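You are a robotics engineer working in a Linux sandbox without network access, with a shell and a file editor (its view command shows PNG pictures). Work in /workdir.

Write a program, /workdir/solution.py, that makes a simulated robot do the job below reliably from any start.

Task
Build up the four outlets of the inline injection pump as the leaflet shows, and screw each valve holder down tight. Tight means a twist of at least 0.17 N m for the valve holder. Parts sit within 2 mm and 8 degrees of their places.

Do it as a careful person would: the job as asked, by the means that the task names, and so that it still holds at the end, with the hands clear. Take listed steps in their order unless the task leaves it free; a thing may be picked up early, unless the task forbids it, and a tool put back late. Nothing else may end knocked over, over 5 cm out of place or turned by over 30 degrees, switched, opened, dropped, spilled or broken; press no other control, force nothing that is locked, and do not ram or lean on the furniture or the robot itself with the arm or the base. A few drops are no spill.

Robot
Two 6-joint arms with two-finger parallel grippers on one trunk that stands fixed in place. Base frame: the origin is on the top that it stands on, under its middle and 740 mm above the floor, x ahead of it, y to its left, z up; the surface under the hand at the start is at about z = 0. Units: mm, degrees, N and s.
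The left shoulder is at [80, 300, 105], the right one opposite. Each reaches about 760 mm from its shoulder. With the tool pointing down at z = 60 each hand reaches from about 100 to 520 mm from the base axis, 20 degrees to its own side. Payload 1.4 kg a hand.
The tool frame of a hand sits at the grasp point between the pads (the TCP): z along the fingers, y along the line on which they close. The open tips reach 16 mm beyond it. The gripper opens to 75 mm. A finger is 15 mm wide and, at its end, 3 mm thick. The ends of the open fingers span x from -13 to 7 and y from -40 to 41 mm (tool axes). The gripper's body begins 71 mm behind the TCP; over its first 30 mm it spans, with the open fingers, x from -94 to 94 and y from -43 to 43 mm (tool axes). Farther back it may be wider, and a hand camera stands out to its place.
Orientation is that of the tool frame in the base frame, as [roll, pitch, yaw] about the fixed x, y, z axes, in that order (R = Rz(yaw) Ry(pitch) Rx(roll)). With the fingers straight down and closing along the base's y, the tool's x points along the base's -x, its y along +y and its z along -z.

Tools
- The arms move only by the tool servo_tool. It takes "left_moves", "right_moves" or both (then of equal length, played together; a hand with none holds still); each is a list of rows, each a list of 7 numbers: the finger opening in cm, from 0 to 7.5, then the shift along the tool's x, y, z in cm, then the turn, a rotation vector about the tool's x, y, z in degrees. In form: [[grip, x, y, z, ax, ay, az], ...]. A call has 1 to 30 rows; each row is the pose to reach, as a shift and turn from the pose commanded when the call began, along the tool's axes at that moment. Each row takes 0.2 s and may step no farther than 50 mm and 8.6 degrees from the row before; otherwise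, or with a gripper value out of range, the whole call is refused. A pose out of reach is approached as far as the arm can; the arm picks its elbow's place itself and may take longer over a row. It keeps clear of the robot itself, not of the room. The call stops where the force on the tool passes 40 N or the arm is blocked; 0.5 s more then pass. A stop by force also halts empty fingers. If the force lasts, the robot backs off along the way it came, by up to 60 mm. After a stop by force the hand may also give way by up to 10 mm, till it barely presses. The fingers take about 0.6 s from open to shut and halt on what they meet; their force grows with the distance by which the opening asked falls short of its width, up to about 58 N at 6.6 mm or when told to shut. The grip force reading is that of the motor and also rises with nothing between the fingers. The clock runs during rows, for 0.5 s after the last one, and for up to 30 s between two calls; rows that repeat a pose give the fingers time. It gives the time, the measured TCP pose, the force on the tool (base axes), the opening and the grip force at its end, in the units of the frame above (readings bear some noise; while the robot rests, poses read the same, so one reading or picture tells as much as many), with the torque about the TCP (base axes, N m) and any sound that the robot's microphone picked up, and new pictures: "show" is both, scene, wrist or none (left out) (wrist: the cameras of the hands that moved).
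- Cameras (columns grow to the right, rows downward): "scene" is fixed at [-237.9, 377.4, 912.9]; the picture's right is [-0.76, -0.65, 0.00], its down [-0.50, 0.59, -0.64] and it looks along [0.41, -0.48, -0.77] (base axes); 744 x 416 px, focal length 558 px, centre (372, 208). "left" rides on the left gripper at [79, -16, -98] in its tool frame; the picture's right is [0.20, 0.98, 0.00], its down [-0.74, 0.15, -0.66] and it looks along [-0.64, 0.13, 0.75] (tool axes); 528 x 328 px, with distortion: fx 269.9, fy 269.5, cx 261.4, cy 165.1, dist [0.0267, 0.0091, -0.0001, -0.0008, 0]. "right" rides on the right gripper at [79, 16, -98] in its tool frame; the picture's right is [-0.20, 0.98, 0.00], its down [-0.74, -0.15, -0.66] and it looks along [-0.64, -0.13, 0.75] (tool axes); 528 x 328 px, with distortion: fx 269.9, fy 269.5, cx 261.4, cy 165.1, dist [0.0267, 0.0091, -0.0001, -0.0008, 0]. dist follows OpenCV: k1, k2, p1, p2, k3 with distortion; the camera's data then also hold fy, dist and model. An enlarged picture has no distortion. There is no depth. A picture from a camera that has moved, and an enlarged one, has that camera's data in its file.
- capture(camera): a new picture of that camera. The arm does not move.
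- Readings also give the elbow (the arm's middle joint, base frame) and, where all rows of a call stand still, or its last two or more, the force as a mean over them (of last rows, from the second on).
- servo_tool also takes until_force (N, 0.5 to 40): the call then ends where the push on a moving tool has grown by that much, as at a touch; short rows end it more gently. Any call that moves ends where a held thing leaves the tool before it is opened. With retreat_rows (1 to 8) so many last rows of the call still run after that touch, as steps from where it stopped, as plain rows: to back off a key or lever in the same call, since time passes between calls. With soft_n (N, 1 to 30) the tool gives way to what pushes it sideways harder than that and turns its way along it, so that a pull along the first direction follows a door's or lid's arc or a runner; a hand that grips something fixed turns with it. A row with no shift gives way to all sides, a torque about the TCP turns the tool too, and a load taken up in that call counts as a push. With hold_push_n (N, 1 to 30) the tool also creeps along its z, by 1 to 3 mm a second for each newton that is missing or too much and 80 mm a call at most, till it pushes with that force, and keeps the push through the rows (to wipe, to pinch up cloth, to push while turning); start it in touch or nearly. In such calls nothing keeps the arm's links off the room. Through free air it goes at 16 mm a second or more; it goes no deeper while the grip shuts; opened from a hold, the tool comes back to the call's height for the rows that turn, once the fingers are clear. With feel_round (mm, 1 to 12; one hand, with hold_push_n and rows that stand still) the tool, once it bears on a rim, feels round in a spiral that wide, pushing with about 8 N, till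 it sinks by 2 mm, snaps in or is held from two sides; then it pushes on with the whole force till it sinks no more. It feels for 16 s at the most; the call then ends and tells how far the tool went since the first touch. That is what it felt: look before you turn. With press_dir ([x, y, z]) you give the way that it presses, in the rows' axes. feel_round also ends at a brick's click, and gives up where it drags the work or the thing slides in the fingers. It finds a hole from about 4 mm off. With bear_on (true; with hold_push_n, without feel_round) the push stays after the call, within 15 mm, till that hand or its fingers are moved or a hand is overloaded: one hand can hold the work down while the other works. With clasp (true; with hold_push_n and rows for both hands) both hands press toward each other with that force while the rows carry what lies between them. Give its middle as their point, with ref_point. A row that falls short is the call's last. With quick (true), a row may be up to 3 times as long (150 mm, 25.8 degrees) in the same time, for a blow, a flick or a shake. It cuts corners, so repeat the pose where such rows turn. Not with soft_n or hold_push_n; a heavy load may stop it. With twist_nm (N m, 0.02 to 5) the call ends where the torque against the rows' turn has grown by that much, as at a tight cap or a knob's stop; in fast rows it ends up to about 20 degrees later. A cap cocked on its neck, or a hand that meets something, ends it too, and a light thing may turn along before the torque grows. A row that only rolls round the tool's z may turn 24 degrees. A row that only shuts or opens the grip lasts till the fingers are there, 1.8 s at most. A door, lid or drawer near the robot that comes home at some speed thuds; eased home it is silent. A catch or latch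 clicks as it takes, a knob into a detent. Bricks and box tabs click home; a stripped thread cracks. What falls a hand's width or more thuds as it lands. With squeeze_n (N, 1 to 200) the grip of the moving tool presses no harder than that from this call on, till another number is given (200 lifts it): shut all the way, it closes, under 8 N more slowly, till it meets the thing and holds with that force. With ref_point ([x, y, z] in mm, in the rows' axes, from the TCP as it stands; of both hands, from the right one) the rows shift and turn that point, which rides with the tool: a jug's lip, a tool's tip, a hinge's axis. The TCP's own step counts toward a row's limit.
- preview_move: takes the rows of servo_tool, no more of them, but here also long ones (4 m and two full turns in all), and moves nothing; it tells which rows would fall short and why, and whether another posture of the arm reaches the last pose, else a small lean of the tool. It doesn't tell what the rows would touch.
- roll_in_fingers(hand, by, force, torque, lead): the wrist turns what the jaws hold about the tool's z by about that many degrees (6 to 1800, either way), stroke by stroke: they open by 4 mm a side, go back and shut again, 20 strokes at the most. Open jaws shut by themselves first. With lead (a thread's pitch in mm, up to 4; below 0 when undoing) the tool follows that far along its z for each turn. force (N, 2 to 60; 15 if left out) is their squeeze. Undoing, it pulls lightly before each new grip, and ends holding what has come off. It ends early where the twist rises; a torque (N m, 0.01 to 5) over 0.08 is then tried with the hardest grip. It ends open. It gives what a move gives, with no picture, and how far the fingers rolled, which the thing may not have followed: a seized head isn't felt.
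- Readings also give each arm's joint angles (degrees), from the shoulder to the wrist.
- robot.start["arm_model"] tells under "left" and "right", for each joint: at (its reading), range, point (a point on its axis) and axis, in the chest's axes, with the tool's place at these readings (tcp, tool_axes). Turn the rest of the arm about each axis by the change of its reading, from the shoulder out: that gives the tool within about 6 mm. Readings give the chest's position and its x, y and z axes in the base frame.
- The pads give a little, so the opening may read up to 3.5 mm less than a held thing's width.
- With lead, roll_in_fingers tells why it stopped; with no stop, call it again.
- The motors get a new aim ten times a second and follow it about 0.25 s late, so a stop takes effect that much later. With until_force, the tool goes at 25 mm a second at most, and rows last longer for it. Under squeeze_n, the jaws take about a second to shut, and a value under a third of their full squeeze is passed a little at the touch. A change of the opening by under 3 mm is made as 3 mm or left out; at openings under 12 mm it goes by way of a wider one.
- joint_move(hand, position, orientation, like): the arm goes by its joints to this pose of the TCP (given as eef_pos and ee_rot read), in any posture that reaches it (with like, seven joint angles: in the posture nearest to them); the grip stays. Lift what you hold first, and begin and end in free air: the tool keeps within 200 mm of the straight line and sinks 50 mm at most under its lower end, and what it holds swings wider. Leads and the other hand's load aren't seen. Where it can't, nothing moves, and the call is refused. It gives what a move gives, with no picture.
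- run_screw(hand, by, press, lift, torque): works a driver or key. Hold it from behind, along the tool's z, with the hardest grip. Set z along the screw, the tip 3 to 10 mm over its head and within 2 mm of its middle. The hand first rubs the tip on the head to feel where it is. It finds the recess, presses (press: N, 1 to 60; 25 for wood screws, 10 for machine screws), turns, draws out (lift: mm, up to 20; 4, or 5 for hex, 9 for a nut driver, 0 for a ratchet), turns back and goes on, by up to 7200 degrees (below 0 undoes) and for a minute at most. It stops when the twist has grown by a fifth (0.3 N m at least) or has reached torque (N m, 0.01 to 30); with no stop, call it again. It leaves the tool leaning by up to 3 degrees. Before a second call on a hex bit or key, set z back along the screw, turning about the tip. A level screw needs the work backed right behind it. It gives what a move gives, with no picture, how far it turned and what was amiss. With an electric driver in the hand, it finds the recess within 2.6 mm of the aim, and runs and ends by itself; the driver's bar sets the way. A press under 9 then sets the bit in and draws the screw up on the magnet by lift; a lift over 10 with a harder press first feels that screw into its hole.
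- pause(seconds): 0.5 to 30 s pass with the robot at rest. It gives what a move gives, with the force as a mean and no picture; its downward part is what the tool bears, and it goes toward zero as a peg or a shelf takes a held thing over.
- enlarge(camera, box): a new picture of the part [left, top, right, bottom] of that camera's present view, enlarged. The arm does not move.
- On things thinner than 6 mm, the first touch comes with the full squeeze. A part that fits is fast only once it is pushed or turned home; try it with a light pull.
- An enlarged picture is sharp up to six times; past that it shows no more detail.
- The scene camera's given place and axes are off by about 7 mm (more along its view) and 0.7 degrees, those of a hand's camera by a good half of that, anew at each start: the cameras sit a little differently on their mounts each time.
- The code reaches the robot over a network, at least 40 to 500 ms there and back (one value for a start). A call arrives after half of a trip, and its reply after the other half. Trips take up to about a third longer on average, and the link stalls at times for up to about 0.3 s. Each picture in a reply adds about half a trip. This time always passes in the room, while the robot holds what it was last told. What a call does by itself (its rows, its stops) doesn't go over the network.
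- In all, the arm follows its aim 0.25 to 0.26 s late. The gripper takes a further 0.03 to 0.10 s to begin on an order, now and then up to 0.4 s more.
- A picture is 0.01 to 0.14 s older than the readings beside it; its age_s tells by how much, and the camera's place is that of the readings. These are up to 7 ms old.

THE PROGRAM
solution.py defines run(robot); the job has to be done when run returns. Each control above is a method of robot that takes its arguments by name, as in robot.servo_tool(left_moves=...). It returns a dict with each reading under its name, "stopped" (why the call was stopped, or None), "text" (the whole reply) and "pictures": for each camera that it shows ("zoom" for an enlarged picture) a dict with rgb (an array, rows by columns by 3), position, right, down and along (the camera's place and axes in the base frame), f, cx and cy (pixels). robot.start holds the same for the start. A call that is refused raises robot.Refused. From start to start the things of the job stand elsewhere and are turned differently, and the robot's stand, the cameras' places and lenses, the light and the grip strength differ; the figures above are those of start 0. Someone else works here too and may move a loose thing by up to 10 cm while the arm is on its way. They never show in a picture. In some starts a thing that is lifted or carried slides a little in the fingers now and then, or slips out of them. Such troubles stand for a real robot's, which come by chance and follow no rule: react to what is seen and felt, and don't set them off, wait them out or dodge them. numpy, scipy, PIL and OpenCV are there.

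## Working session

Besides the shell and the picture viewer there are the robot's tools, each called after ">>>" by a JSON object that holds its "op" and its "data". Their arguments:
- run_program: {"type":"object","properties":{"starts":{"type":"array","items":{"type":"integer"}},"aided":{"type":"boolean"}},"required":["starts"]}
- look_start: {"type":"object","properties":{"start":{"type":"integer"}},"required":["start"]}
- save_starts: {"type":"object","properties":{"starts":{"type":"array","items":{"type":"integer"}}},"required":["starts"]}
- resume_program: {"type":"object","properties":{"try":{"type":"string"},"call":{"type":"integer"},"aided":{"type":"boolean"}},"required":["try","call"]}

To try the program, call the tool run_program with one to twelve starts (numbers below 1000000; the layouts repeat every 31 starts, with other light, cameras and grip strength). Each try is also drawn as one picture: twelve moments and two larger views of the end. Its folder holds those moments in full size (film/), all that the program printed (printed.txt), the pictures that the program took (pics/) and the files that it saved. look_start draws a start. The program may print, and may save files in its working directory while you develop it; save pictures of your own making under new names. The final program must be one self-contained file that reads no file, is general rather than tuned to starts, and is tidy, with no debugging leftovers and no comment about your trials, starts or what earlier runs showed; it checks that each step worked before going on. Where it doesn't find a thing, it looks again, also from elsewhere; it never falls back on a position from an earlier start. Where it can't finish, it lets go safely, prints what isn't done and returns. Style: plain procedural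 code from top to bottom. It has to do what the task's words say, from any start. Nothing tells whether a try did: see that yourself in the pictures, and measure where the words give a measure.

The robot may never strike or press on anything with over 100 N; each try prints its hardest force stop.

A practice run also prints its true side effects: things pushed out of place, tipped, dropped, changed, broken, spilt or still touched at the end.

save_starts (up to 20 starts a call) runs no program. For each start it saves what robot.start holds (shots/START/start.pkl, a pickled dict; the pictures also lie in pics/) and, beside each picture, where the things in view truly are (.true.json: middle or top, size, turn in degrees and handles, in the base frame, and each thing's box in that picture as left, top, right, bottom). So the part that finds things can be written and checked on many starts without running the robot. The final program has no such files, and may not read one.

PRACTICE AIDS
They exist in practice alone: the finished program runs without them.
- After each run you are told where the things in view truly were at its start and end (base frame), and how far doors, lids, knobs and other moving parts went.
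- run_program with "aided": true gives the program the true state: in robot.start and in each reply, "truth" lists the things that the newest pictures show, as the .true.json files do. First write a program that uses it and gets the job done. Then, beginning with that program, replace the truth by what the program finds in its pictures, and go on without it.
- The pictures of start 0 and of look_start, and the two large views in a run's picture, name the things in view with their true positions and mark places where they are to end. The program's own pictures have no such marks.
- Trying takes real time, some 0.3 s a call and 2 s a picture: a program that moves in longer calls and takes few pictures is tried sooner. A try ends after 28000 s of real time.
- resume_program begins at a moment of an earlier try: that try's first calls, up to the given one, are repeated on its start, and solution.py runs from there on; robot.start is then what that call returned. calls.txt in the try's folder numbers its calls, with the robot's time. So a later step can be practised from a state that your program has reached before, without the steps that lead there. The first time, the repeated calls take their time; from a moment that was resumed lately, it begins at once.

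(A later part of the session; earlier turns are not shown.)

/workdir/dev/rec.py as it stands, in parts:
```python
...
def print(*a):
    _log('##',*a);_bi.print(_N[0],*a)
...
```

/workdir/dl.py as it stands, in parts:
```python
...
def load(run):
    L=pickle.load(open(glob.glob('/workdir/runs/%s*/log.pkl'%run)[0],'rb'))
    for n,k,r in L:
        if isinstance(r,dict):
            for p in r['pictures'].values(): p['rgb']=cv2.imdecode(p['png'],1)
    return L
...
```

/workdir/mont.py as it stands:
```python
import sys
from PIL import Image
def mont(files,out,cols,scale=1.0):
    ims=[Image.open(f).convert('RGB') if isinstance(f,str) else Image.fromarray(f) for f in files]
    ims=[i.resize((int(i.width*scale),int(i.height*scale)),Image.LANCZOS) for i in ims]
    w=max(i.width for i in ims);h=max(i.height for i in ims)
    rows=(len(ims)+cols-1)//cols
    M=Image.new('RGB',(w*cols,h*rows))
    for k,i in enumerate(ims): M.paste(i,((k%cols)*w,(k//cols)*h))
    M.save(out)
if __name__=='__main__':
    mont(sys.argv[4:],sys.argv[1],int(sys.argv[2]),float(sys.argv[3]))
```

```bash
cd /workdir; cat src/i_handle.py src/j_search.py src/m_main.py
```

```text
# ---------------------------------------------------------------- taking and setting down

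def put(part, T):
    """Note the part's pose. On the board it goes with the board."""
    u, v, _ = apply(inv(S.board.pose), middle_of(part.kind, T))
    part.anchor, part.bore = S.board if abs(u) < 100 and abs(v) < 95 else S.table, None
    part.place = inv(part.anchor.pose) @ T


def watch(part, reaches, learn=False, shift=np.eye(4)):
    """Look at a part that is about to be taken, and note just where it is."""
    pics = look(part.anchor, middle_of(part.kind, pose_of(part)), 2.6, learn)
    height = 0.7 if part.anchor is S.table else 0.05
    found = refit(pics, part, shift @ pose_of(part), (1.5, 1.5, height, 0.2, 0.2, 4), reaches)
    part.place = inv(part.anchor.pose) @ found.pose
    return found.score > 0.33


def take(part, turn, hold, width):
    """Line the open fingers up with the part by eye, close them and lift it."""
    k, fine = part.kind, (2, 1.5, 1, 0.6, 0.4)
    over = max(apply(pose_of(part), k.form.corners)[:, 2].max() + 10, 70) - apply(pose_of(part) @ turn @ hold, (0, 0, TIP))[2]
    travel(shifted(pose_of(part) @ turn @ hold, over), width + (11 if k.form is HOLDER else 8), show='wrist')
    there = watch(part, (4, 3) + fine, learn=True)
    if there:
        play(straight(shifted(pose_of(part) @ turn @ hold, 5)))
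    for _ in range(4):
        if there:
            settle(pose_of(part) @ turn @ hold, show='wrist')
            there = watch(part, fine)
        error = untwist(inv(pose_of(part) @ turn @ hold) @ tool())
        if norm(error[:2]) < 0.9 and abs(error[2]) < min(0.8, k.bite / 4):
            break
    if not there:
        part.anchor = None
        raise RuntimeError(f'a {k.name} is not where it was')
    need(norm(error[:3]) < 3, f'the fingers did not get round a {k.name}')
    clamp(width, show='wrist')
    need(-3.5 < S.width - width < 4, f'the fingers did not close on a {k.name}')
    off_centre = apply(inv(tool()) @ pose_of(part) @ turn, (0, 0, k.waist))[1]
    watch(part, fine, shift=pose(-off_centre * tool()[:3, 1]))
    S.hold = inv(pose_of(part) @ turn) @ tool()
    S.held, part.anchor, part.misses = part, None, 0
    rise(36 if k.form is BARREL else 15)


def carry(goal):
    """Take the held part to the goal: low as far as a free spot on the way, so as not to go high over other parts."""
    S.fix = np.eye(4)
    here, there = tool()[:3, 3], goal[:3, 3]
    detour, place = cheapest((norm((p - here)[:2]) + norm((p - there)[:2]) - norm((there - here)[:2]), p)
                             for p in free_spots(14))
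    end, way = within_reach(goal), None
    if end is not None and detour < 200 and floor_under(here[None])[0] > 0:
        turned_with_arm = flat(*place[:2], here[2], bearing(place) - bearing(here)) @ pose(-here) @ tool()
        via = within_reach(turned_with_arm)
        low = None if via is None else route(S.q, via, S.width)
        high = low and route(low[2], end, S.width)
        way = high and low[:2] + high
    if way:
        follow(way, show='wrist')
    else:
        travel(goal, show='wrist')


def set_aside():
    """Set the held part down on the bare table, standing if that can be done, and see how it has come to rest."""
    part, solids = S.held, obstacles()
    k, P = part.kind, place_to_stand(part.kind, S.hold, solids)
    if P is None:
        P = place_to_lie(k, S.hold, solids)
    need(P is not None, f'there is no place to set a {k.name} down')
    travel(shifted(P @ S.hold, 15), show='wrist')
    check_hold(look(S.table, middle_of(k, P) + (0, 0, 15), 2.3))
    creep(P @ S.hold)
    let_go(S.width + 10)
    rise(k.height + 10)
    need(examine(part, P), f'a {k.name} that was set down is not there')


# ---------------------------------------------------------------- into the bore

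PECKS = [(0, 0), (0, 0)] + [(r * np.cos(a), 0.7 * r * np.sin(a)) for r in (1.1, 2.3)
                            for a in np.radians((0, 180, 60, 240, 120, 300))]


def foot_in_bore(i):
    """Look at the held part over bore i. Gives where its foot is, from the middle of the mouth."""
    check_hold(look(S.pump, apply(tool(), (0, 0, TIP + 4)), 2.4))
    return (inv(bore(i)) @ tool() @ inv(S.hold))[:3, 3]


def lower(i, yaw):
    """Lower the held part into bore i. Where it catches it is drawn back and tried a little to the side."""
    k, part = S.held.kind, S.held
    part.misses += 1
    carry(bore(i, k.gates[0] + 7, yaw) @ S.hold)
    check_hold(look(S.pump, apply(tool(), (0, 0, TIP + 4)), 2.4, learn=True))
    for gate in k.gates:
        for x, y in PECKS:
            aim_at = bore(i, 0, yaw) @ pose((x, y, 0))
            for _ in range(2):
                settle(shifted(aim_at, gate + 2.5) @ S.hold, show='wrist')
                if norm(foot_in_bore(i)[:2] - apply(inv(bore(i)), aim_at[:3, 3])[:2]) < 0.8:
                    break
            depth = max(gate - 3.5, release_height(k, S.hold))
            creep(shifted(aim_at, depth) @ S.hold, show='wrist')
            if foot_in_bore(i)[2] < depth + 1.5:
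                break
            rise(3)
        else:
            raise RuntimeError(f'a {k.name} does not go into bore {i + 1}')
    if depth > release_height(k, S.hold) + 0.5:
        creep(shifted(aim_at, release_height(k, S.hold)) @ S.hold)


def seat(part, i):
    part.anchor, part.bore, part.place = S.pump, i, flat(BORES[i], 0, part.kind.seat)


def sits(part, i):
    """Look into bore i. Tells whether the part sits in it as it should."""
    turn = wrap(yaw_of(tool()) + 180 - bearing(bore(i)[:3, 3]))
    for pics in views_of(bore(i)[:3, 3], [(turn, 0, 150), (0, 0, 150), (60, 0, 150), (-60, 0, 150)], 1, 4, 18):
        if locate(pics, S.pump).good:
            found = refit(pics, part, bore(i, part.kind.seat), (0.5, 0.5, 2, 1, 1, 0.01), (3, 2, 1, 0.6, 0.4))
            return found.score > 0.55 and abs(found.x[2]) < 2
    return False


def tap(i, yaw, hold):
    """Press a valve or a washer that has caught in the mouth down with the fingertips, one each side of the valve."""
    touch = bore(i, -lowest_finger(hold), yaw) @ hold
    travel(shifted(touch, 24), 17.5, show='wrist')
    look(S.pump, bore(i)[:3, 3])
    settle(shifted(touch, 18), show='wrist')
    look(S.pump, bore(i)[:3, 3])
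    creep(shifted(touch, -1.5))
    rise(25)


def fit_part(i, yaw):
    """Set the held part into bore i and see that it sits."""
    part, k = S.held, S.held.kind
    lower(i, yaw)
    if k.form is HOLDER:
        return start_thread(i, yaw)
    let_go(k.width + 7)
    seat(part, i)
    rise(k.height - k.waist + 15)
    calibrate()
    for taps_left in (2, 1, 0) if k.form is VALVE or k.form is WASHER else (0,):
        if sits(part, i):
            return
        if taps_left:
            tap(i, yaw, S.hold)
    part.anchor = part.bore = None
    raise RuntimeError(f'a {k.name} does not sit in bore {i + 1}')


# ---------------------------------------------------------------- screwing

PITCH, THREAD_START = 1.5, -0.9


def arc(i, hold, start, end):
    """Joint angles that take the hand about bore i from one (height, yaw) of the holder to another."""
    steps = [S.q]
    for z, yaw in np.linspace(start, end, int(abs(end[1] - start[1]) / 7) + 2)[1:]:
        steps.append(joints_for(bore(i, z, yaw) @ hold, steps[-1], 0.0))
        need(steps[-1] is not None, 'a turn is out of reach')
    return steps[1:]


def turn_holder(i, hold, z, angle, **options):
    """Turn the gripped holder clockwise by the angle, following its thread. Gives its height and yaw after that."""
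    start = yaw_of(inv(bore(i)) @ tool() @ inv(hold))
    play(arc(i, hold, (z, start), (z - PITCH * angle / 360, start - angle)), **options)
    end = start - angle + wrap(yaw_of(inv(bore(i)) @ tool() @ inv(hold)) - start + angle)
    return z - PITCH * (start - end) / 360, end


def start_thread(i, yaw):
    """Set the held holder on its thread and give it a first turn before letting go."""
    part = S.held
    creep(bore(i, THREAD_START - 0.5, yaw) @ S.hold)
    z, end = turn_holder(i, S.hold, THREAD_START - 0.5, min(120, yaw - swing(i, S.hold, obstacles())[-1]), twist_nm=0.3)
    let_go(33)
    seat(part, i)
    part.place = flat(BORES[i], 0, z + 0.5, end)


def watch_holder(part, learn=False):
    """Look at a holder in its bore. Gives its height and the yaw of its flats."""
    pics = look(S.pump, middle_of(part.kind, pose_of(part)), 2.3, learn)
    found = max((refit(pics, part, pose_of(part) @ flat(0, 0, 0, yaw), (0.2, 0.2, 1, 0.2, 0.2, 6), (2, 1.5, 1, 0.6, 0.4))
                 for yaw in (0, 20, 40)), key=lambda found: found.score)
    if found.score < 0.35:
        part.anchor = part.bore = None
        raise RuntimeError('a valve holder is not in its bore')
    seen = inv(S.pump.pose) @ found.pose
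    part.place = flat(BORES[part.bore], 0, seen[2, 3], yaw_of(seen))
    return seen[2, 3], yaw_of(seen)


def twist_felt():
    return S.reply[S.arm.hand + '_moment'][2]


def screw(part):
    """Screw a holder down stroke by stroke, and then in small steps till its twist is well over what is asked."""
    i, k, solids = part.bore, part.kind, obstacles(part)
    holds = [hold_of(k, tilt)[0] for tilt in (0, 4, 8, 12, 16, 20, 25)]
    _, hold, yaws = cheapest((n - min(len(yaws), 19), hold, yaws)
                             for n, hold in enumerate(holds) for yaws in [swing(i, hold, solids)])
    need(len(yaws) > 8, f'the hand cannot turn a holder in bore {i + 1}')
    z, flats = part.place[2, 3], yaw_of(part.place)
    now = inv(bore(i, z)) @ tool() @ inv(hold)
    if norm(apply(now, (0, 0, k.waist)) - (0, 0, k.waist)) > 8 or S.width < 30:
        travel(bore(i, z + 32, yaws[0] - (yaws[0] - flats) % 60) @ hold, 33, show='wrist')
        z, flats = watch_holder(part)
        now = flat(0, 0, 0, yaws[0] - (yaws[0] - flats) % 60)
    play(straight(bore(i, z, yaw_of(now)) @ hold))
    for _ in range(30):
        start = yaws[0] - (yaws[0] - flats) % 60
        now = yaws[0] - 130 + wrap(yaw_of(inv(bore(i)) @ tool() @ inv(hold)) - yaws[0] + 130)
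        play(arc(i, hold, (z, now), (z, start)))
        settle(bore(i, z, start) @ hold, show='wrist')
        z, flats = watch_holder(part, learn=True)
        start += wrap(flats - start, 60)
        play(straight(bore(i, z, start) @ hold))
        clamp(k.width)
        idle = twist_felt()
        z, flats = turn_holder(i, hold, z, min(180, start - yaws[-1]), twist_nm=0.3)
        while S.reply['stopped'] or twist_felt() - idle > 0.12:
            flats = flats + 360 * round((start - 90 - flats) / 360)
            part.tight = z < k.seat + 1.5 and twist_felt() - idle > 0.34
            if part.tight or flats < yaws[-1] or S.width > k.width + 1:
                break
            z, flats = turn_holder(i, hold, z, 5)
        let_go(33)
        part.place = flat(BORES[i], 0, z, flats)
        if part.tight:
            rise(35)
            return calibrate()
    raise RuntimeError(f'the valve holder in bore {i + 1} does not get tight')


# ---------------------------------------------------------------- searching for parts

TILE = 48.0
ANY_LEAN = tuple(range(0, 181, 20))


def resting(k, lean, heading):
    """The pose of a part that leans so, with its middle over the origin and its lowest point at height 0."""
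    T = flat(0, 0, 0, heading) @ pose(turn=(0, lean, 0)) @ pose((0, 0, -k.height / 2))
    return shifted(T, -apply(T, k.form.corners)[:, 2].min())


def floor_under(points):
    """The height of the top that lies under each point."""
    heights = np.zeros(len(points))
    for anchor in (S.pump, S.board):
        p = apply(inv(anchor.pose), points)
        for planes in anchor.form.solids:
            walls, top = planes[np.abs(planes[:, 2]) < 0.1], planes[planes[:, 2].argmax()]
            inside = (p @ walls[:, :3].T + walls[:, 3]).max(1) < 0
            heights = np.maximum(heights, inside * (anchor.pose[2, 3] - top[3]))
    return heights


@functools.cache
def view_from(n, angle):
    """What shows of the n-th kind of part to an eye in its x-z plane, at an angle to its axis."""
    form = KINDS[n].form
    eye = form.middle + apply(pose(turn=(0, angle, 0)), (0, 0, 220))
    points, ways = outline(form.edges, 1.5, eye)
    shown = ~hidden(points, eye, [(np.eye(4), form)])
    return points[shown], ways[shown]


def matches(pics, part, lean, tile):
    """For each top in the tile, the score and the pose at which a part with that lean matches the pictures best."""
    k, cell, size, found = part.kind, 1.5, int(part.kind.form.radius * 1.1) + 4, []
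    n = [other is k for other in KINDS].index(True)
    headings = range(0, 360, 15 if 30 < lean < 150 else 45) if 0 < lean < 180 else [0]
    poses = [resting(k, lean, heading) for heading in headings]
    places = grid(tile, (TILE / 2, TILE / 2), cell, 0)
    floor = floor_under(places.reshape(-1, 3)).reshape(places.shape[:2])
    for z in np.unique(floor):
        middle = np.r_[tile[:2], z] + middle_of(k, poses[0])
        total, count = np.zeros((len(poses), *floor.shape), 'f4'), 0.7
        for pic in pics:
            eye, coarse = pic.camera[:3, 3], places[::4, ::4].reshape(-1, 3) + (0, 0, middle[2])
            seen = in_view(pic, coarse, 10) & (norm(coarse - eye, axis=1) < 1.9 * (eye[2] - z))
            seen[seen] = ~hidden(coarse[seen], eye, things(part) + pic.cover)
            if not seen.any():
                continue
            seen = cv2.resize(seen.reshape(9, 9).astype('f4'), floor.shape)
            field = edge_field([pic], grid(tile, np.full(2, TILE / 2 + size * cell), cell, middle[2]), cell)
            count = count + seen
            for m, T in enumerate(poses if np.abs(field).max() > 0.25 else []):
                T = pose((*tile[:2], z)) @ T
                x, y, up = apply(inv(T), eye) - k.form.middle
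                points, ways = view_from(n, round(np.degrees(np.arctan2(np.hypot(x, y), up)) / 8) * 8)
                T = T @ flat(0, 0, 0, np.degrees(np.arctan2(y, x)))
                a, b = (apply(T, p) - eye for p in (points, points + 0.1 * ways))
                a, b = (eye + p * (middle[2] - eye[2]) / p[:, 2:] for p in (a, b))
                total[m] += seen * cv2.dilate(match(field, (a - middle) / cell, b - a, size), np.ones((2, 2))) / len(a)
        scores = total / count * (cv2.dilate((floor == z).astype('u1'), np.ones((9, 9))) * (floor <= z))
        m, i, j = np.unravel_index(scores.argmax(), scores.shape)
        found.append((scores[m, i, j], pose(places[i, j] + (0, 0, z)) @ poses[m]))
    return found


def fit_loose(pics, part, T):
    """Fit a part that may stand, lie or lean. If it is near a way of resting on the top under it, it is taken so."""
    k, reaches = part.kind, (3, 2, 2, 1.5, 1, 1, 0.7)
    spins = (0, 20, 40) if k.form is HOLDER else (0,)
    free = max((refit(pics, part, T @ flat(0, 0, 0, spin), (3, 3, 2, 10, 10, 10), reaches) for spin in spins),
               key=lambda found: found.score)
    if k.reversible and lean_of(free.pose) > 90:
        free.pose = free.pose @ pose((0, 0, k.height)) @ FLIP
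    lean, middle = lean_of(free.pose), middle_of(k, free.pose)
    rest = min(k.rests, key=lambda angle: abs(angle - lean))
    T = pose(middle, unit(np.cross((0, 0, 1), free.pose[:3, 2])) * (rest - lean)) @ pose(-middle) @ free.pose
    corners = apply(T, k.form.corners)
    gap = corners[:, 2].min() - floor_under(corners[corners[:, 2] < corners[:, 2].min() + 1]).max()
    if abs(rest - lean) < 12 and abs(gap) < 5:
        rested = refit(pics, part, shifted(T, -gap), (3, 3, 0.1, 0.1, 0.1, 10), reaches)
        if rested.score > free.score - 0.08:
            return rested
    if distances(apply(free.pose, k.form.corners), obstacles(part)[:-1]).min() > 4:
        free.score -= 0.15
    return free


def examine(part, guess):
    """Look closely, from two sides, for the part near the guess. Notes its pose and tells whether it is there."""
    k, middle = part.kind, middle_of(part.kind, guess)
    ways = [(turn, 0, 165) for turn in (-50, 50, 0, -100, 100)] + [(0, -15, 200), (0, 0, 220)]
    views = register(views_of(middle, ways, 2, 2.6, 20), middle)
    pics = [view[1] for view in views]
    starts = sorted(sum((matches(pics, part, lean, middle) for lean in k.rests + ANY_LEAN[1:]), []), key=lambda m: -m[0])
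    best = max((fit_loose(pics, part, T) for T in [guess] + [T for _, T in starts[:6]]), key=lambda found: found.score)
    singly = [refit([pic], part, best.pose, (1, 1, 1, 0.1, 0.1, 0.1), (1, 0.7, 0.4)) for pic in pics]
    there = sum(found.score * found.count for found in singly) > 0.45 * (sum(found.count for found in singly) + 10)
    if there:
        put(part, best.pose)
    return there


def missing():
    return [p for p in S.parts if not p.anchor and p is not S.held]


def search(pics, centre, wide):
    """Look for the missing parts in the pictures, round the centre, and examine what is likeliest."""
    tiles = [tile for tile in grid(centre, (3 * TILE, 3 * TILE), TILE, 0).reshape(-1, 3)
             if norm(tile[:2] - centre[:2]) < 3.3 * TILE and norm(tile - foot_of(S.arm)) < 520]
    for k in KINDS:
        sought = [p for p in missing() if p.kind is k]
        if not sought:
            continue
        found = [m for tile in tiles for lean in (ANY_LEAN[1:-1] if wide else k.rests)
                 for m in matches(pics, sought[0], lean, tile)]
        starts = [T for _, T in sorted(found, key=lambda m: -m[0])[:6 + 3 * len(sought)]]
        fits = sorted((fit_loose(pics, sought[0], T) for T in starts), key=lambda found: -found.score)
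        for found in fits:
            middle = middle_of(k, found.pose)
            known = [middle_of(p.kind, pose_of(p)) for p in S.parts if p.anchor] + S.examined
            if sought and found.score > 0.25 and min(norm(middle - other) for other in known) > 10:
                if found.score > 0.5 and lean_of(found.pose) < 1:
                    put(sought.pop(), found.pose)
                elif examine(sought[-1], found.pose):
                    sought.pop()
                else:
                    S.examined.append(middle)


def take_stock(point):
    """Check the parts round the point, and search for the missing ones there and farther and farther afield."""
    foot, S.examined, rounds = foot_of(S.arm), [], []
    others = [foot + apply(flat(0, 0, 0, heading), (r, 0, 0)) for r, step in ((170, 70), (340, 35))
              for heading in range(-105, 106, step)]
    for centre in [point * (1, 1, 0)] + sorted(others, key=lambda p: norm((p - point)[:2])):
        ways = [(turn, 0, 250) for turn in (-75, 75, 0)] + [(0, -20, 230), (-110, 0, 230), (110, 0, 230)]
        pics = [view[0] for view in register(views_of(centre + (0, 0, 10), ways, 3), centre)]
        for p in [p for p in S.parts if p.anchor and (p.bore is None or p.kind.form is SPRING)] if not rounds else []:
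            found = refit(pics, p, pose_of(p), (1, 1, 0.5, 0.1, 0.1, 0.1), (2, 1.5, 1))
            if found.count > 60 and found.score < 0.25:
                p.anchor = p.bore = None
        rounds.append(pics)
        map_table(pics)
        for wide in (False, True):
            search(sum(rounds, []), centre, wide)
        if not missing():
            break


# ---------------------------------------------------------------- the job

def advance():
    """Do the next piece of the job: all four of a kind before the next kind, the far bore first. False when done."""
    for p in S.parts:
        if p.kind.form is HOLDER and p.bore is not None and not p.tight:
            screw(p)
            return True
    stage, _, i = min((sum(p.bore == i for p in S.parts), -norm(bore(i)[:2, 3] - S.board.pose[:2, 3]), i)
                      for i in range(4))
    if stage == len(KINDS):
        return False
    k = KINDS[stage]
    if not S.held:
        S.fix = np.eye(4)
        free = [p for p in S.parts if p.kind is k and p.anchor and p.bore is None]
        need(free, f'no {k.name} is to be found')
        part = min(free, key=lambda p: norm(pose_of(p)[:3, 3] - foot_of(S.arm)))
        grip = plan(part, i)
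        need(grip, f'a {k.name} lies where the fingers cannot get at it')
        take(part, *grip)
    cost, yaw = into_bore(k, S.hold, i, obstacles())
    if cost < np.inf and S.held.misses < 2:
        fit_part(i, yaw)
    else:
        set_aside()
    return True


def recover(point):
    """After a trouble at the point: draw the hand out and up, and see anew where things are."""
    if not S.held and S.opening[S.arm.hand] < 75:
        let_go(S.width + 8)
    rise(max(15, floor_under(point[None])[0] + (55 if S.held else 30) - fingertips()[2]))
    if S.moved:
        anchor, S.moved = S.moved, None
        find_again(anchor)
    if not S.held:
        take_stock(point)


def build():
    """Work on till the job is done or too much has gone wrong."""
    trouble_at, troubles = None, 0
    for _ in range(120):
        try:
            if trouble_at is not None:
                recover(trouble_at)
                trouble_at = None
            if not advance():
                return
        except (RuntimeError, S.robot.Refused) as trouble:
            print(f'Trouble: {trouble}.')
            trouble_at, troubles = fingertips(), troubles + 1
            need(troubles < 20, 'too much has gone wrong')


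def withdraw():
    """Set down what is held, and take the hand clear of the work."""
    if S.held:
        set_aside()
    travel(pose(foot_of(S.arm) + (210, 0, 215)) @ FLIP, 75)


def run(robot):
    begin(robot)
    for steps in ((survey, lambda: take_stock(apply(S.pump.pose, (0, -110, 0))), build), (withdraw,)):
        try:
            for step in steps:
                step()
        except (RuntimeError, robot.Refused) as trouble:
            print(f'Stopped: {trouble}.')
    for i in range(4):
        lacking = [k.name for k in KINDS[sum(p.bore == i for p in S.parts):]]
        if lacking:
            print(f'Not done: outlet {i + 1} lacks its {", ".join(lacking)}.')
        elif not any(p.tight for p in S.parts if p.bore == i):
            print(f'Not done: the valve holder of outlet {i + 1} is not tight.')
```

```bash
cd /workdir; cat dl.py; cat t4.py; cat py.sh; ls runs; ls old old/*; wc -l old/src_v1/*
```

```text
import pickle,glob,time,sys
exec(''.join(open(f).read() for f in sorted(glob.glob('/workdir/src/[a-y]_*.py'))))
from mont import mont
np.set_printoptions(linewidth=200,suppress=True)
def load(run):
    L=pickle.load(open(glob.glob('/workdir/runs/%s*/log.pkl'%run)[0],'rb'))
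    for n,k,r in L:
        if isinstance(r,dict):
            for p in r['pictures'].values(): p['rgb']=cv2.imdecode(p['png'],1)
    return L
def draw(pic,things,others=[],s=2,im=None,col=(255,0,255)):
    if im is None: im=cv2.resize(pic.rgb,None,fx=s,fy=s,interpolation=cv2.INTER_CUBIC)
    p,w=seen_edges(pic,things,others)
    for u in (project(pic,p)+.5)*s-.5: cv2.circle(im,(int(u[0]*16),int(u[1]*16)),12,col,-1,cv2.LINE_AA,4)
    return im
def sheet(L,calls,out='/tmp/m1.png',cols=3,scale=1):
    ims=[]
    for c in calls:
        for p in L[c][2]['pictures'].values():
            im=p['rgb'].copy();cv2.putText(im,str(c),(4,14),0,.5,(255,0,255),2);ims.append(im)
    mont(ims,out,cols,scale)
def track(L,show=None):
    begin(SimpleNamespace(start=L[0][2]));C=reading('right');out=[]
    for i,(n,k,r) in enumerate(L):
        if n!='servo_tool' or isinstance(r,str) or 'right_moves' not in k: continue
        q0=S.q;note(r);rows=np.array(k['right_moves']);path=[C@twist(x[1:]*(10,10,10,1,1,1)) for x in rows];C=path[-1]
        if r['stopped']: C=reading('right')
        qs=[];q=q0
        for P in path:
            z=solve(lambda a:chain(S.arm,a),P,q,S.arm.limits+[[-20],[20]]);q=q if z is None else z;qs.append(q)
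        out.append((i,q0,np.array(qs),S.q))
        if show and i in show: print(i,len(rows),r['clock'],reading('right')[:3,3],'e',(reading('right')[:3,3]-C[:3,3]).round(1),'dq',(S.q-qs[-1]).round(2),'last',(qs[-1]-qs[max(-len(qs),-6)]).round(2),r['right_force'],r['right_width'],r['right_grip_force'],(r['stopped'] or '')[:40])
    return out
class _U(pickle.Unpickler):
    def persistent_load(s,n): return None if n=='robot' else KINDS[int(n[1])] if n[0]=='K' else globals()[n]
def ck(run,name):
    vars(S).update(_U(open(glob.glob('/workdir/runs/%s*/ck_%s.pkl'%(run,name))[0],'rb')).load())
def pics_at(L,c):
    "hand pictures of call c (a move with show) and of the enlargements that follow"
    k=c
    while 'right_eef_pos' not in L[k][2]: k-=1
    note(L[k][2]);out=[]
    for j in range(c,len(L)):
        if j>c and L[j][0] not in('enlarge','capture'): break
        for n,p in L[j][2]['pictures'].items():
            if n=='right' or n=='zoom' and L[j][1]['camera']=='right': out.append(hand_picture(p,S.q,S.width))
    return out
# offline: scene detection on the saved starts and planning with an ideal arm
from dl import *
import json
for n in [int(a) for a in sys.argv[1:]] or range(16):
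    st=pickle.load(open('shots/%d/start.pkl'%n,'rb'));begin(SimpleNamespace(start=st));t=time.time()
    pics=[prepare(st['pictures']['scene'])]
    for anchor in (S.pump,S.board): spot(pics,anchor,(300,0),(250,820),np.arange(0,360,4.))
    y=yaw_of(S.pump.pose);face_pump(pics)
    print(n,untwist(S.pump.pose)[[0,1,5]].round(),round(y),untwist(S.board.pose)[[0,1,5]].round(),round(time.time()-t,1))
    if len(sys.argv)==1: continue
    print([viewpoint(a.pose[:3,3],*w,27) is not None for a,ws in((S.board,[(-60, 0, 290), (0, 14, 290), (0, -8, 250), (60, 0, 290)]),(S.pump,[(-65, 0, 230), (0, 14, 230), (0, 0, 200), (65, 0, 230)])) for w in ws])
    S.bare=np.ones(CELLS.shape[:2],bool);S.taken=~S.bare
    for j,p in enumerate(S.parts[16:]): put(p,S.pump.pose@flat(-60+40*j,-100,-125.5))
    for k in KINDS:
        o=[];t=time.time()
        for i in (3,2,1,0):
            part=min([p for p in S.parts if p.kind is k and p.bore is None],key=lambda p:norm(pose_of(p)[:3,3]-foot_of(S.arm)))
            r=plan(part,i)
            o.append(r and (round(np.degrees(np.arctan2(r[1][0,2],-r[1][2,2]))),round(yaw_of(r[0])),into_bore(k,r[1],i,obstacles(part))[1]));seat(part,i)
        print('   ',k.name,[a and tuple(x if x is None else int(x) for x in a) for a in o],round(time.time()-t,1))
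    print('   swing',[[len(swing(i,hold_of(KINDS[4],t)[0],obstacles([p for p in S.parts[16:] if p.bore==i][0]))) for t in(0,4,8,12,16,20,25)] for i in range(4)])
#!/bin/bash
cd /workdir; PYTHONPATH=$PYTHONPATH:/workdir python3 "$@"
001_start0
003_start1
004_start1
005_start1
006_start1
007_start1
008_start1
009_start1
010_start2
011_start1
011_start4
011_start5
011_start7
012_start2
013_start2
014_start2
015_start2
016_start2
017_start2
018_start4
019_start0
019_start3
old/e1.py
old/e2.py
old/e3.py
old/e4.py
old/m1.py
old/m10.py
old/m2.py
old/m3.py
old/m4.py
old/m5.py
old/m6.py
old/m7.py
old/m8.py
old/m9.py

old:
e1.py
e2.py
e3.py
e4.py
m1.py
m10.py
m2.py
m3.py
m4.py
m5.py
m6.py
m7.py
m8.py
m9.py
src_v1

old/src_v1:
a_geometry.py
b_shapes.py
c_vision.py
d_arm.py
e_moves.py
f_looks.py
g_survey.py
h_pick.py
   70 old/src_v1/a_geometry.py
  151 old/src_v1/b_shapes.py
  165 old/src_v1/c_vision.py
  104 old/src_v1/d_arm.py
  168 old/src_v1/e_moves.py
   87 old/src_v1/f_looks.py
   97 old/src_v1/g_survey.py
   96 old/src_v1/h_pick.py
  938 total
```

View /workdir/start0/pics/000_scene.png

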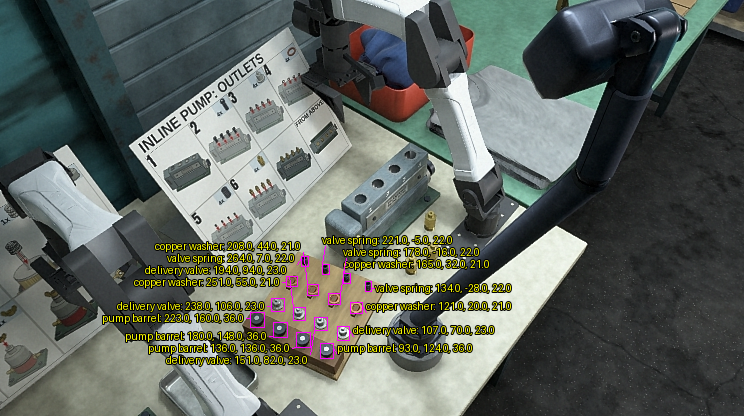

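```bash
cd /workdir; cat old/src_v1/g_survey.py; ls runs/019_start3 runs/019_start3/film | head -80; cat mont.py; ls shots/3 shots/3/pics
```

```text
# ---------------------------------------------------------------- finding the work

def kind(name, form, height, row, foot, width, tips, seat, gates, release):
    """row, foot: its place on the board. width, tips: where it is gripped. The rest are heights of its foot over the
    pump: when seated, where it may catch on the way, and when it is let go."""
    return SimpleNamespace(**locals())


KINDS = [kind('pump barrel', BARREL, 47, -78, 12, 22, 38, -60, (0, -21.5), -37),
         kind('delivery valve', VALVE, 22.4, -22, 12, 14, 7, -13, (0,), -6),
         kind('copper washer', WASHER, 2, 30, 20, 22, -0.3, -9, (9.5, 2), 0.3),
         kind('valve spring', SPRING, 19, 80, 12, 11.5, 8, 2, (9.5,), 2.5),
         kind('valve holder', HOLDER, 47, None, 0, 22, 22, -7, (21, 2), -1)]
SQUEEZE = 35
FLIP = pose(turn=(0, 180, 0))


def scene_pictures():
    """The scene camera's view, in four enlarged pieces."""
    h, w = S.robot.start['pictures']['scene']['rgb'].shape[:2]
    boxes = [[x * w, y * h, (x + 0.53) * w, (y + 0.53) * h] for x in (0, 0.47) for y in (0, 0.47)]
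    return [prepare(S.robot.enlarge(camera='scene', box=b)['pictures']['zoom']) for b in boxes]


def spot_in_scene(pics, anchor):
    """Set the pump's or the board's rough pose from the scene camera. Gives how well it matched."""
    foot = apply(S.arm.chest, S.arm.points[0])
    score, T = sweep(pics, anchor.form, anchor.height, foot + (240, 0, 0), (250, 520), 3, np.arange(0, 360, 4.0))[0]
    found = fit(pics, [(T, anchor.form)], [], T, (5, 5, 0.1, 0.5, 0.5, 3), (5, 4, 3))
    anchor.pose = level(found.motion @ T, anchor.height)
    return score


def lay_out_board():
    for p in S.parts:
        if p.anchor is S.board:
            p.pose = S.board.pose @ p.place
        elif p.anchor is S.pump:
            p.pose = S.pump.pose @ p.place


def viewpoint(point, turn, lean, height):
    """Joint angles from which the hand camera sees the point well, clear of everything, or None."""
    points, things = hand_points(75), obstacles()
    for rise in range(0, 121, 15):
        back = 10 + (height + rise) * (0.3 + lean / 60)
        T = flat(*point[:2], point[2] + height + rise, bearing(point) + turn) @ pose((-back, 0, 0)) @ FLIP
        q = within_reach(leaned(T, lean))
        if q is not None and clearance(q, points, things, 25) >= 1:
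            return q
    return None


def views_of(point, height, ways):
    pics = []
    for turn, lean in ways:
        q = viewpoint(point, turn, lean, height)
        if q is not None and not travel(q, 75, show='wrist'):
            pics += pictures()
    return pics


def survey():
    """Find the pump and the board, and calibrate the arm and its camera on them."""
    pics = scene_pictures()
    for anchor in (S.pump, S.board):
        spot_in_scene(pics, anchor)
    lay_out_board()
    play(between([S.q, within_reach(pose((-100, 0, 50)) @ tool(), S.q)], 25, 6))
    ways = [(-55, 0), (0, 18), (0, 0), (55, 5)]
    seen = [(S.board, pic) for pic in views_of(S.board.pose[:3, 3] + (0, 0, 20), 100, ways)]
    seen += [(S.pump, pic) for pic in views_of(S.pump.pose[:3, 3], 60, ways)]
    find_fingers([pic for _, pic in seen])
    for wide in (45, 12):
        S.sightings = []
        for anchor, pic in seen:
            S.fix = np.eye(4)
            found = locate([aim(pic)], anchor, wide)
            if found.good:
                S.sightings.append(found.sighting)
        calibrate()
        lay_out_board()
    return all(any(s.anchor is a for s in S.sightings) for a in (S.pump, S.board))


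def begin(robot):
    S.robot, S.cal, S.fix, S.held, S.sightings = robot, np.zeros(len(EXPECTED)), np.eye(4), None, []
    S.arm, S.other, S.opening = arm_of('right'), arm_of('left'), {'left': 75, 'right': 75}
    note(robot.start)
    raw = robot.start['pictures']['right']
    S.camera = inv(reading('right')) @ from_axes(raw['right'], raw['down'], raw['along'], raw['position'])
    S.pump = SimpleNamespace(form=PUMP, height=PUMP_TOP, pose=None)
    S.board = SimpleNamespace(form=BOARD, height=0.0, pose=None)
    S.parts = [SimpleNamespace(kind=k, anchor=S.board, place=flat(k.row, v, k.foot), pose=None)
               for k in KINDS[:4] for v in COLUMNS]


runs/019_start3:
calls.txt
ck_268.pkl
ck_298.pkl
ck_330.pkl
detail.txt
film
film.png
log.pkl
pics
printed.txt
solution.py

runs/019_start3/film:
00_0s.png
01_35s.png
02_84s.png
03_113s.png
04_148s.png
05_201s.png
06_327s.png
07_428s.png
08_599s.png
09_773s.png
10_1023s.png
11_1217s.png
import sys
from PIL import Image
def mont(files,out,cols,scale=1.0):
    ims=[Image.open(f).convert('RGB') if isinstance(f,str) else Image.fromarray(f) for f in files]
    ims=[i.resize((int(i.width*scale),int(i.height*scale)),Image.LANCZOS) for i in ims]
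    w=max(i.width for i in ims);h=max(i.height for i in ims)
    rows=(len(ims)+cols-1)//cols
    M=Image.new('RGB',(w*cols,h*rows))
    for k,i in enumerate(ims): M.paste(i,((k%cols)*w,(k//cols)*h))
    M.save(out)
if __name__=='__main__':
    mont(sys.argv[4:],sys.argv[1],int(sys.argv[2]),float(sys.argv[3]))
shots/3:
pics
start.pkl

shots/3/pics:
000_left.json
000_left.png
000_left.true.json
000_right.json
000_right.png
000_right.true.json
000_scene.json
000_scene.png
000_scene.true.json
```

```bash
cd /workdir; python3 mont.py /tmp/m1.png 3 0.9 shots/{0,1,2,3,4,5,6,7,8}/pics/000_scene.png; python3 - <<'E'
import json
for n in range(16):
    seen={}
    for c in ('scene','left','right'):
        d=json.load(open(f'/workdir/shots/{n}/pics/000_{c}.true.json'))
        for t in (d if isinstance(d,list) else d.get('things',d)):
            seen[(t['name'],tuple(t.get('middle',t.get('top'))))]=t
    print(n,[(k[0][:12],[round(x) for x in k[1]]) for k in seen if not any(w in k[0] for w in('barrel','delivery','washer','spring'))])
E
```

```text
Traceback (most recent call last):
  File "<stdin>", line 7, in <module>
TypeError: 'NoneType' object is not iterable
```

View /tmp/m1.png

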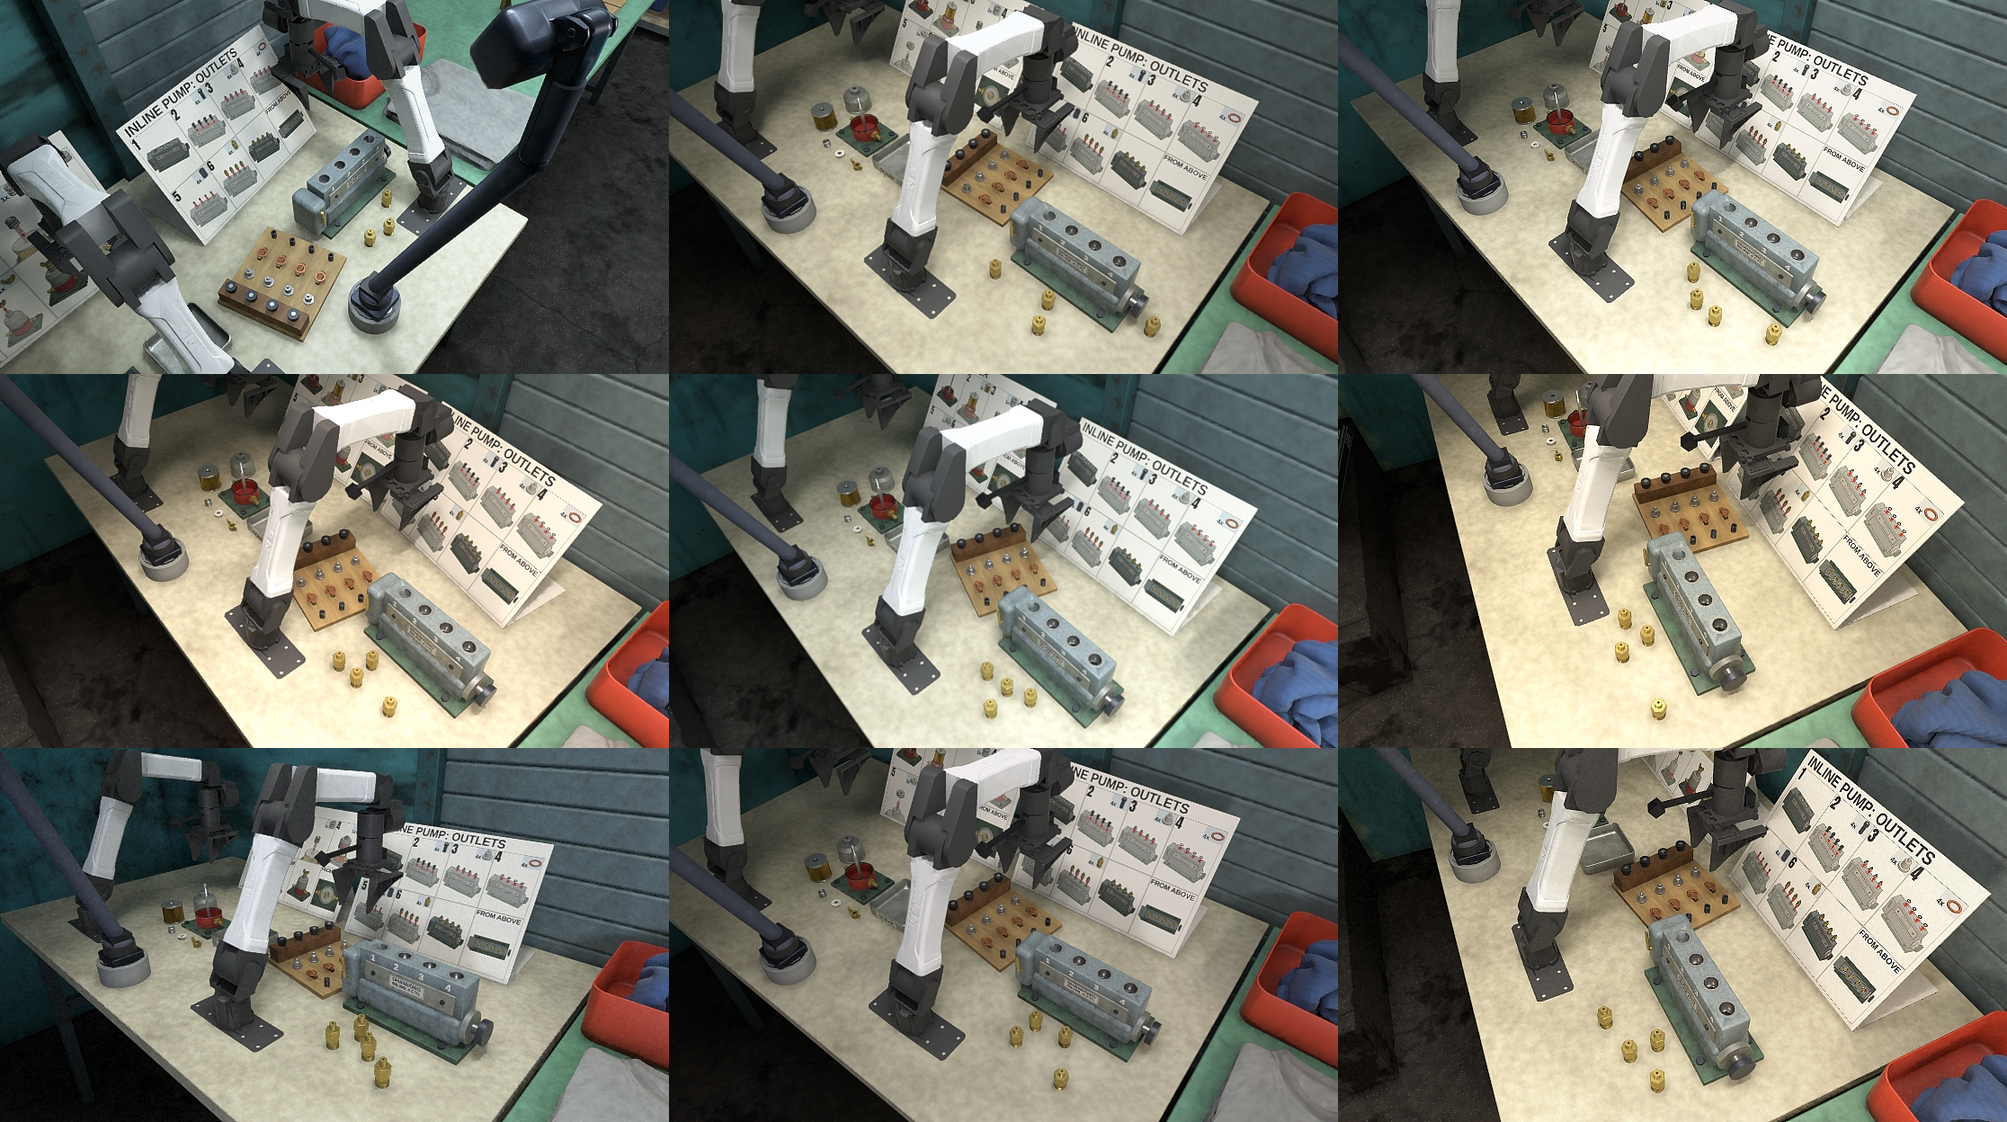

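```bash
cd /workdir; cat > /tmp/a.py <<'E'
from dl import *
ims=[]
for run in('019_start3','019_start0'):
    L=load(run)
    cs=[i for i,(n,k,r) in enumerate(L[:60]) if n=='servo_tool' and r['pictures']][:8]
    print(cs)
    for c in cs:
        im=L[c][2]['pictures']['right']['rgb'].copy();cv2.putText(im,str(c),(4,14),0,.5,(255,0,255),2);ims.append(im)
mont(ims,'/tmp/m1.png',4,0.9)
E
./py.sh /tmp/a.py; head -30 runs/019_start0/detail.txt | cut -c1-220; head -22 runs/019_start3/detail.txt | cut -c1-220
```

```text
[6, 7, 8, 9, 10, 11, 12, 13]
[6, 7, 8, 9, 10, 11, 12, 13]
  11      locate parts board 45 [-0.9  2.6 -1.2  1.2  0.3 -0.1] 0.06 2250
  11      locate parts board 45 [ 1.8 -0.   2.9  0.4 -0.9 -0.2] 0.07 2208
  11      locate parts board 45 [ 1.2  2.2 -5.4  0.9  0.3  0.1] 0.59 2107
  11      locate parts board 45 [ 3.6  6.8 -5.6  2.3 -0.6  1. ] 0.59 2285
  11      locate pump 45 [-0.9 -0.1 -2.6 -0.   1.1 -0.2] 0.44 285
  11      locate pump 45 [ 4.1 -4.5  9.2 -1.1 -3.4 -0.2] 0.46 340
  11      locate parts board 12 [ 0.2  4.2 -2.   1.4  0.2  0.6] 0.04 2248
  11      locate parts board 12 [ 2.2  3.4 -9.5  0.9  0.8  0.4] 0.4 2071
  11      locate parts board 12 [ 6.4  1.2  2.   0.5 -3.5  0.3] 0.8 2118
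  11      locate parts board 12 [ 4.2  8.8 -4.9  2.9 -0.   0.5] 0.8 2258
  11      locate pump 12 [ 6.1  5.5 -6.6  1.5 -0.9  0.2] 0.58 283
  11      locate pump 12 [  5.3   7.5 -11.6   2.8   0.5  -0.6] 0.77 320
  11 survey [-0.1 -1.9  1.4  1.9 -0.9  1.1  0.   0.2  0.1  0.3  0.6  0.  -1.3 -0.  -0.8 -0.7 -0.6  0.   0.3 -0.1 -0.2] (216.7 -187.9 125.5 lean 0 head -89) (161.9 70.4 0.0 lean 0 head -73) cpu 17
  13       loose pump barrel (84.2 -167.0 47.3 lean 180 head 0) -> (81.0 -165.8 47.3 lean 180 head 133) 0.45 367
  13       loose pump barrel (94.7 -119.0 47.3 lean 180 head 0) -> (94.3 -119.2 47.3 lean 180 head 71) 0.4 372
  13       loose pump barrel (93.2 -117.5 0.0 lean 0 head 0) -> (92.4 -117.5 0.0 lean 0 head -0) 0.38 356
  13       loose pump barrel (130.7 -221.0 47.3 lean 180 head 0) -> (131.1 -220.6 47.3 lean 180 head 144) 0.52 364
  13       loose pump barrel (132.2 -222.5 47.3 lean 180 head 0) -> (132.5 -222.3 47.4 lean 180 head 145) 0.44 362
  13       loose pump barrel (79.7 -165.5 47.3 lean 180 head 0) -> (79.5 -164.9 47.3 lean 180 head -173) 0.4 367
  13       loose pump barrel (79.7 -164.0 47.3 lean 180 head 0) -> (79.4 -164.7 47.3 lean 180 head -174) 0.38 367
  13       loose pump barrel (132.2 -219.5 0.0 lean 0 head 0) -> (133.3 -219.6 -0.0 lean 0 head 0) 0.28 354
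  13       loose pump barrel (130.7 -219.5 0.0 lean 0 head 0) -> (130.7 -219.2 0.0 lean 0 head 0) 0.29 360
  13   examine pump barrel (131.1 -220.6 47.3 lean 180 head 144)
  15       loose pump barrel (131.1 -220.6 47.3 lean 180 head 144) -> (130.8 -219.7 47.3 lean 180 head -157) 0.32 182
  15       loose pump barrel (122.4 -208.9 2.2 lean 20 head -45) -> (119.6 -208.6 2.1 lean 23 head -42) 0.27 131
  15       loose pump barrel (132.6 -219.1 47.3 lean 180 head 0) -> (131.9 -219.1 47.3 lean 180 head -54) 0.4 180
  15       loose pump barrel (132.6 -219.1 47.3 lean 180 head 0) -> (131.9 -219.1 47.3 lean 180 head -54) 0.4 180
  15       loose pump barrel (134.1 -220.6 0.0 lean 0 head 0) -> (134.2 -220.3 -0.0 lean 0 head -0) 0.39 173
  15       loose pump barrel (132.3 -220.3 48.0 lean 160 head 135) -> (131.7 -219.7 47.6 lean 162 head 132) 0.43 171
  15       loose pump barrel (102.9 -212.2 4.2 lean 40 head -15) -> (99.6 -210.3 5.3 lean 45 head -17) 0.47 177
  12      locate parts board 45 [-6.3 13.   7.6  4.5  0.6  1. ] 0.79 2270
  12      locate parts board 45 [-8.7  2.2 -3.7  1.6  4.4 -0.2] 0.81 2118
  12      locate parts board 45 [ -9.7 -11.8   6.6  -4.    2.3  -1.7] 0.76 2108
  12      locate pump 45 [-8.5 10.2 10.6  4.1  1.   0.1] 0.92 365
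  12      locate pump 45 [-16.    2.9   6.8   1.2   4.9  -2.2] 0.77 273
  12      locate pump 45 [-3.6  9.4  7.4  5.  -1.2  1.5] 0.43 330
  12      locate pump 45 [-15.8  -1.    3.2  -1.3   5.6  -0.9] 0.58 296
  12      locate parts board 12 [ 0.1  0.2  0.   0.1  0.1 -0.1] 0.79 2286
  12      locate parts board 12 [ 0.1 -0.1  0.1  0.   0.   0.1] 0.81 2128
  12      locate parts board 12 [ 0.4 -0.8  0.5 -0.2 -0.4  0.1] 0.76 2139
  12      locate pump 12 [-0.7 -0.3  0.6 -0.1  0.1  0.2] 0.92 365
  12      locate pump 12 [-3.1  0.7  0.1  0.4  0.9 -0.6] 0.77 273
  12      locate pump 12 [-1.5  1.6 -0.   0.2  0.8 -0.7] 0.76 265
  12      locate pump 12 [-3.1  0.8  1.7  0.1  0.2 -0.2] 0.69 299
  12 survey [-1.4  0.5 -1.2 -3.6 -1.4 -1.6 -0.  -0.   0.  -0.  -0.   0.   0.2 -0.  -0.   0.   0.2 -0.  -1.   0.1 -0.4] (289.6 -546.1 125.9 lean 0 head -92) (276.3 -285.4 -0.1 lean 0 head -104) cpu 16
  15       loose delivery valve (152.7 -578.6 -0.3 lean 0 head 0) -> (152.9 -580.6 -0.2 lean 0 head -0) 0.4 663
  15       loose delivery valve (155.7 -578.6 -0.3 lean 0 head 0) -> (154.8 -579.5 -0.2 lean 0 head 0) 0.39 666
  15       loose delivery valve (136.2 -452.6 11.6 lean 109 head 180) -> (137.4 -450.3 11.5 lean 109 head -170) 0.33 300
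  15       loose delivery valve (239.4 -642.0 24.2 lean 109 head -105) -> (240.4 -646.6 19.4 lean 113 head -100) 0.47 236
  15       loose delivery valve (157.9 -440.8 11.6 lean 109 head 60) -> (157.2 -439.9 11.6 lean 109 head 57) 0.33 278
  15       loose delivery valve (237.9 -491.9 11.6 lean 109 head -165) -> (239.1 -491.8 10.5 lean 120 head -172) 0.28 240
  15       loose delivery valve (247.2 -646.2 76.5 lean 109 head -45) -> (247.4 -647.3 75.7 lean 112 head -53) 0.33 201
```

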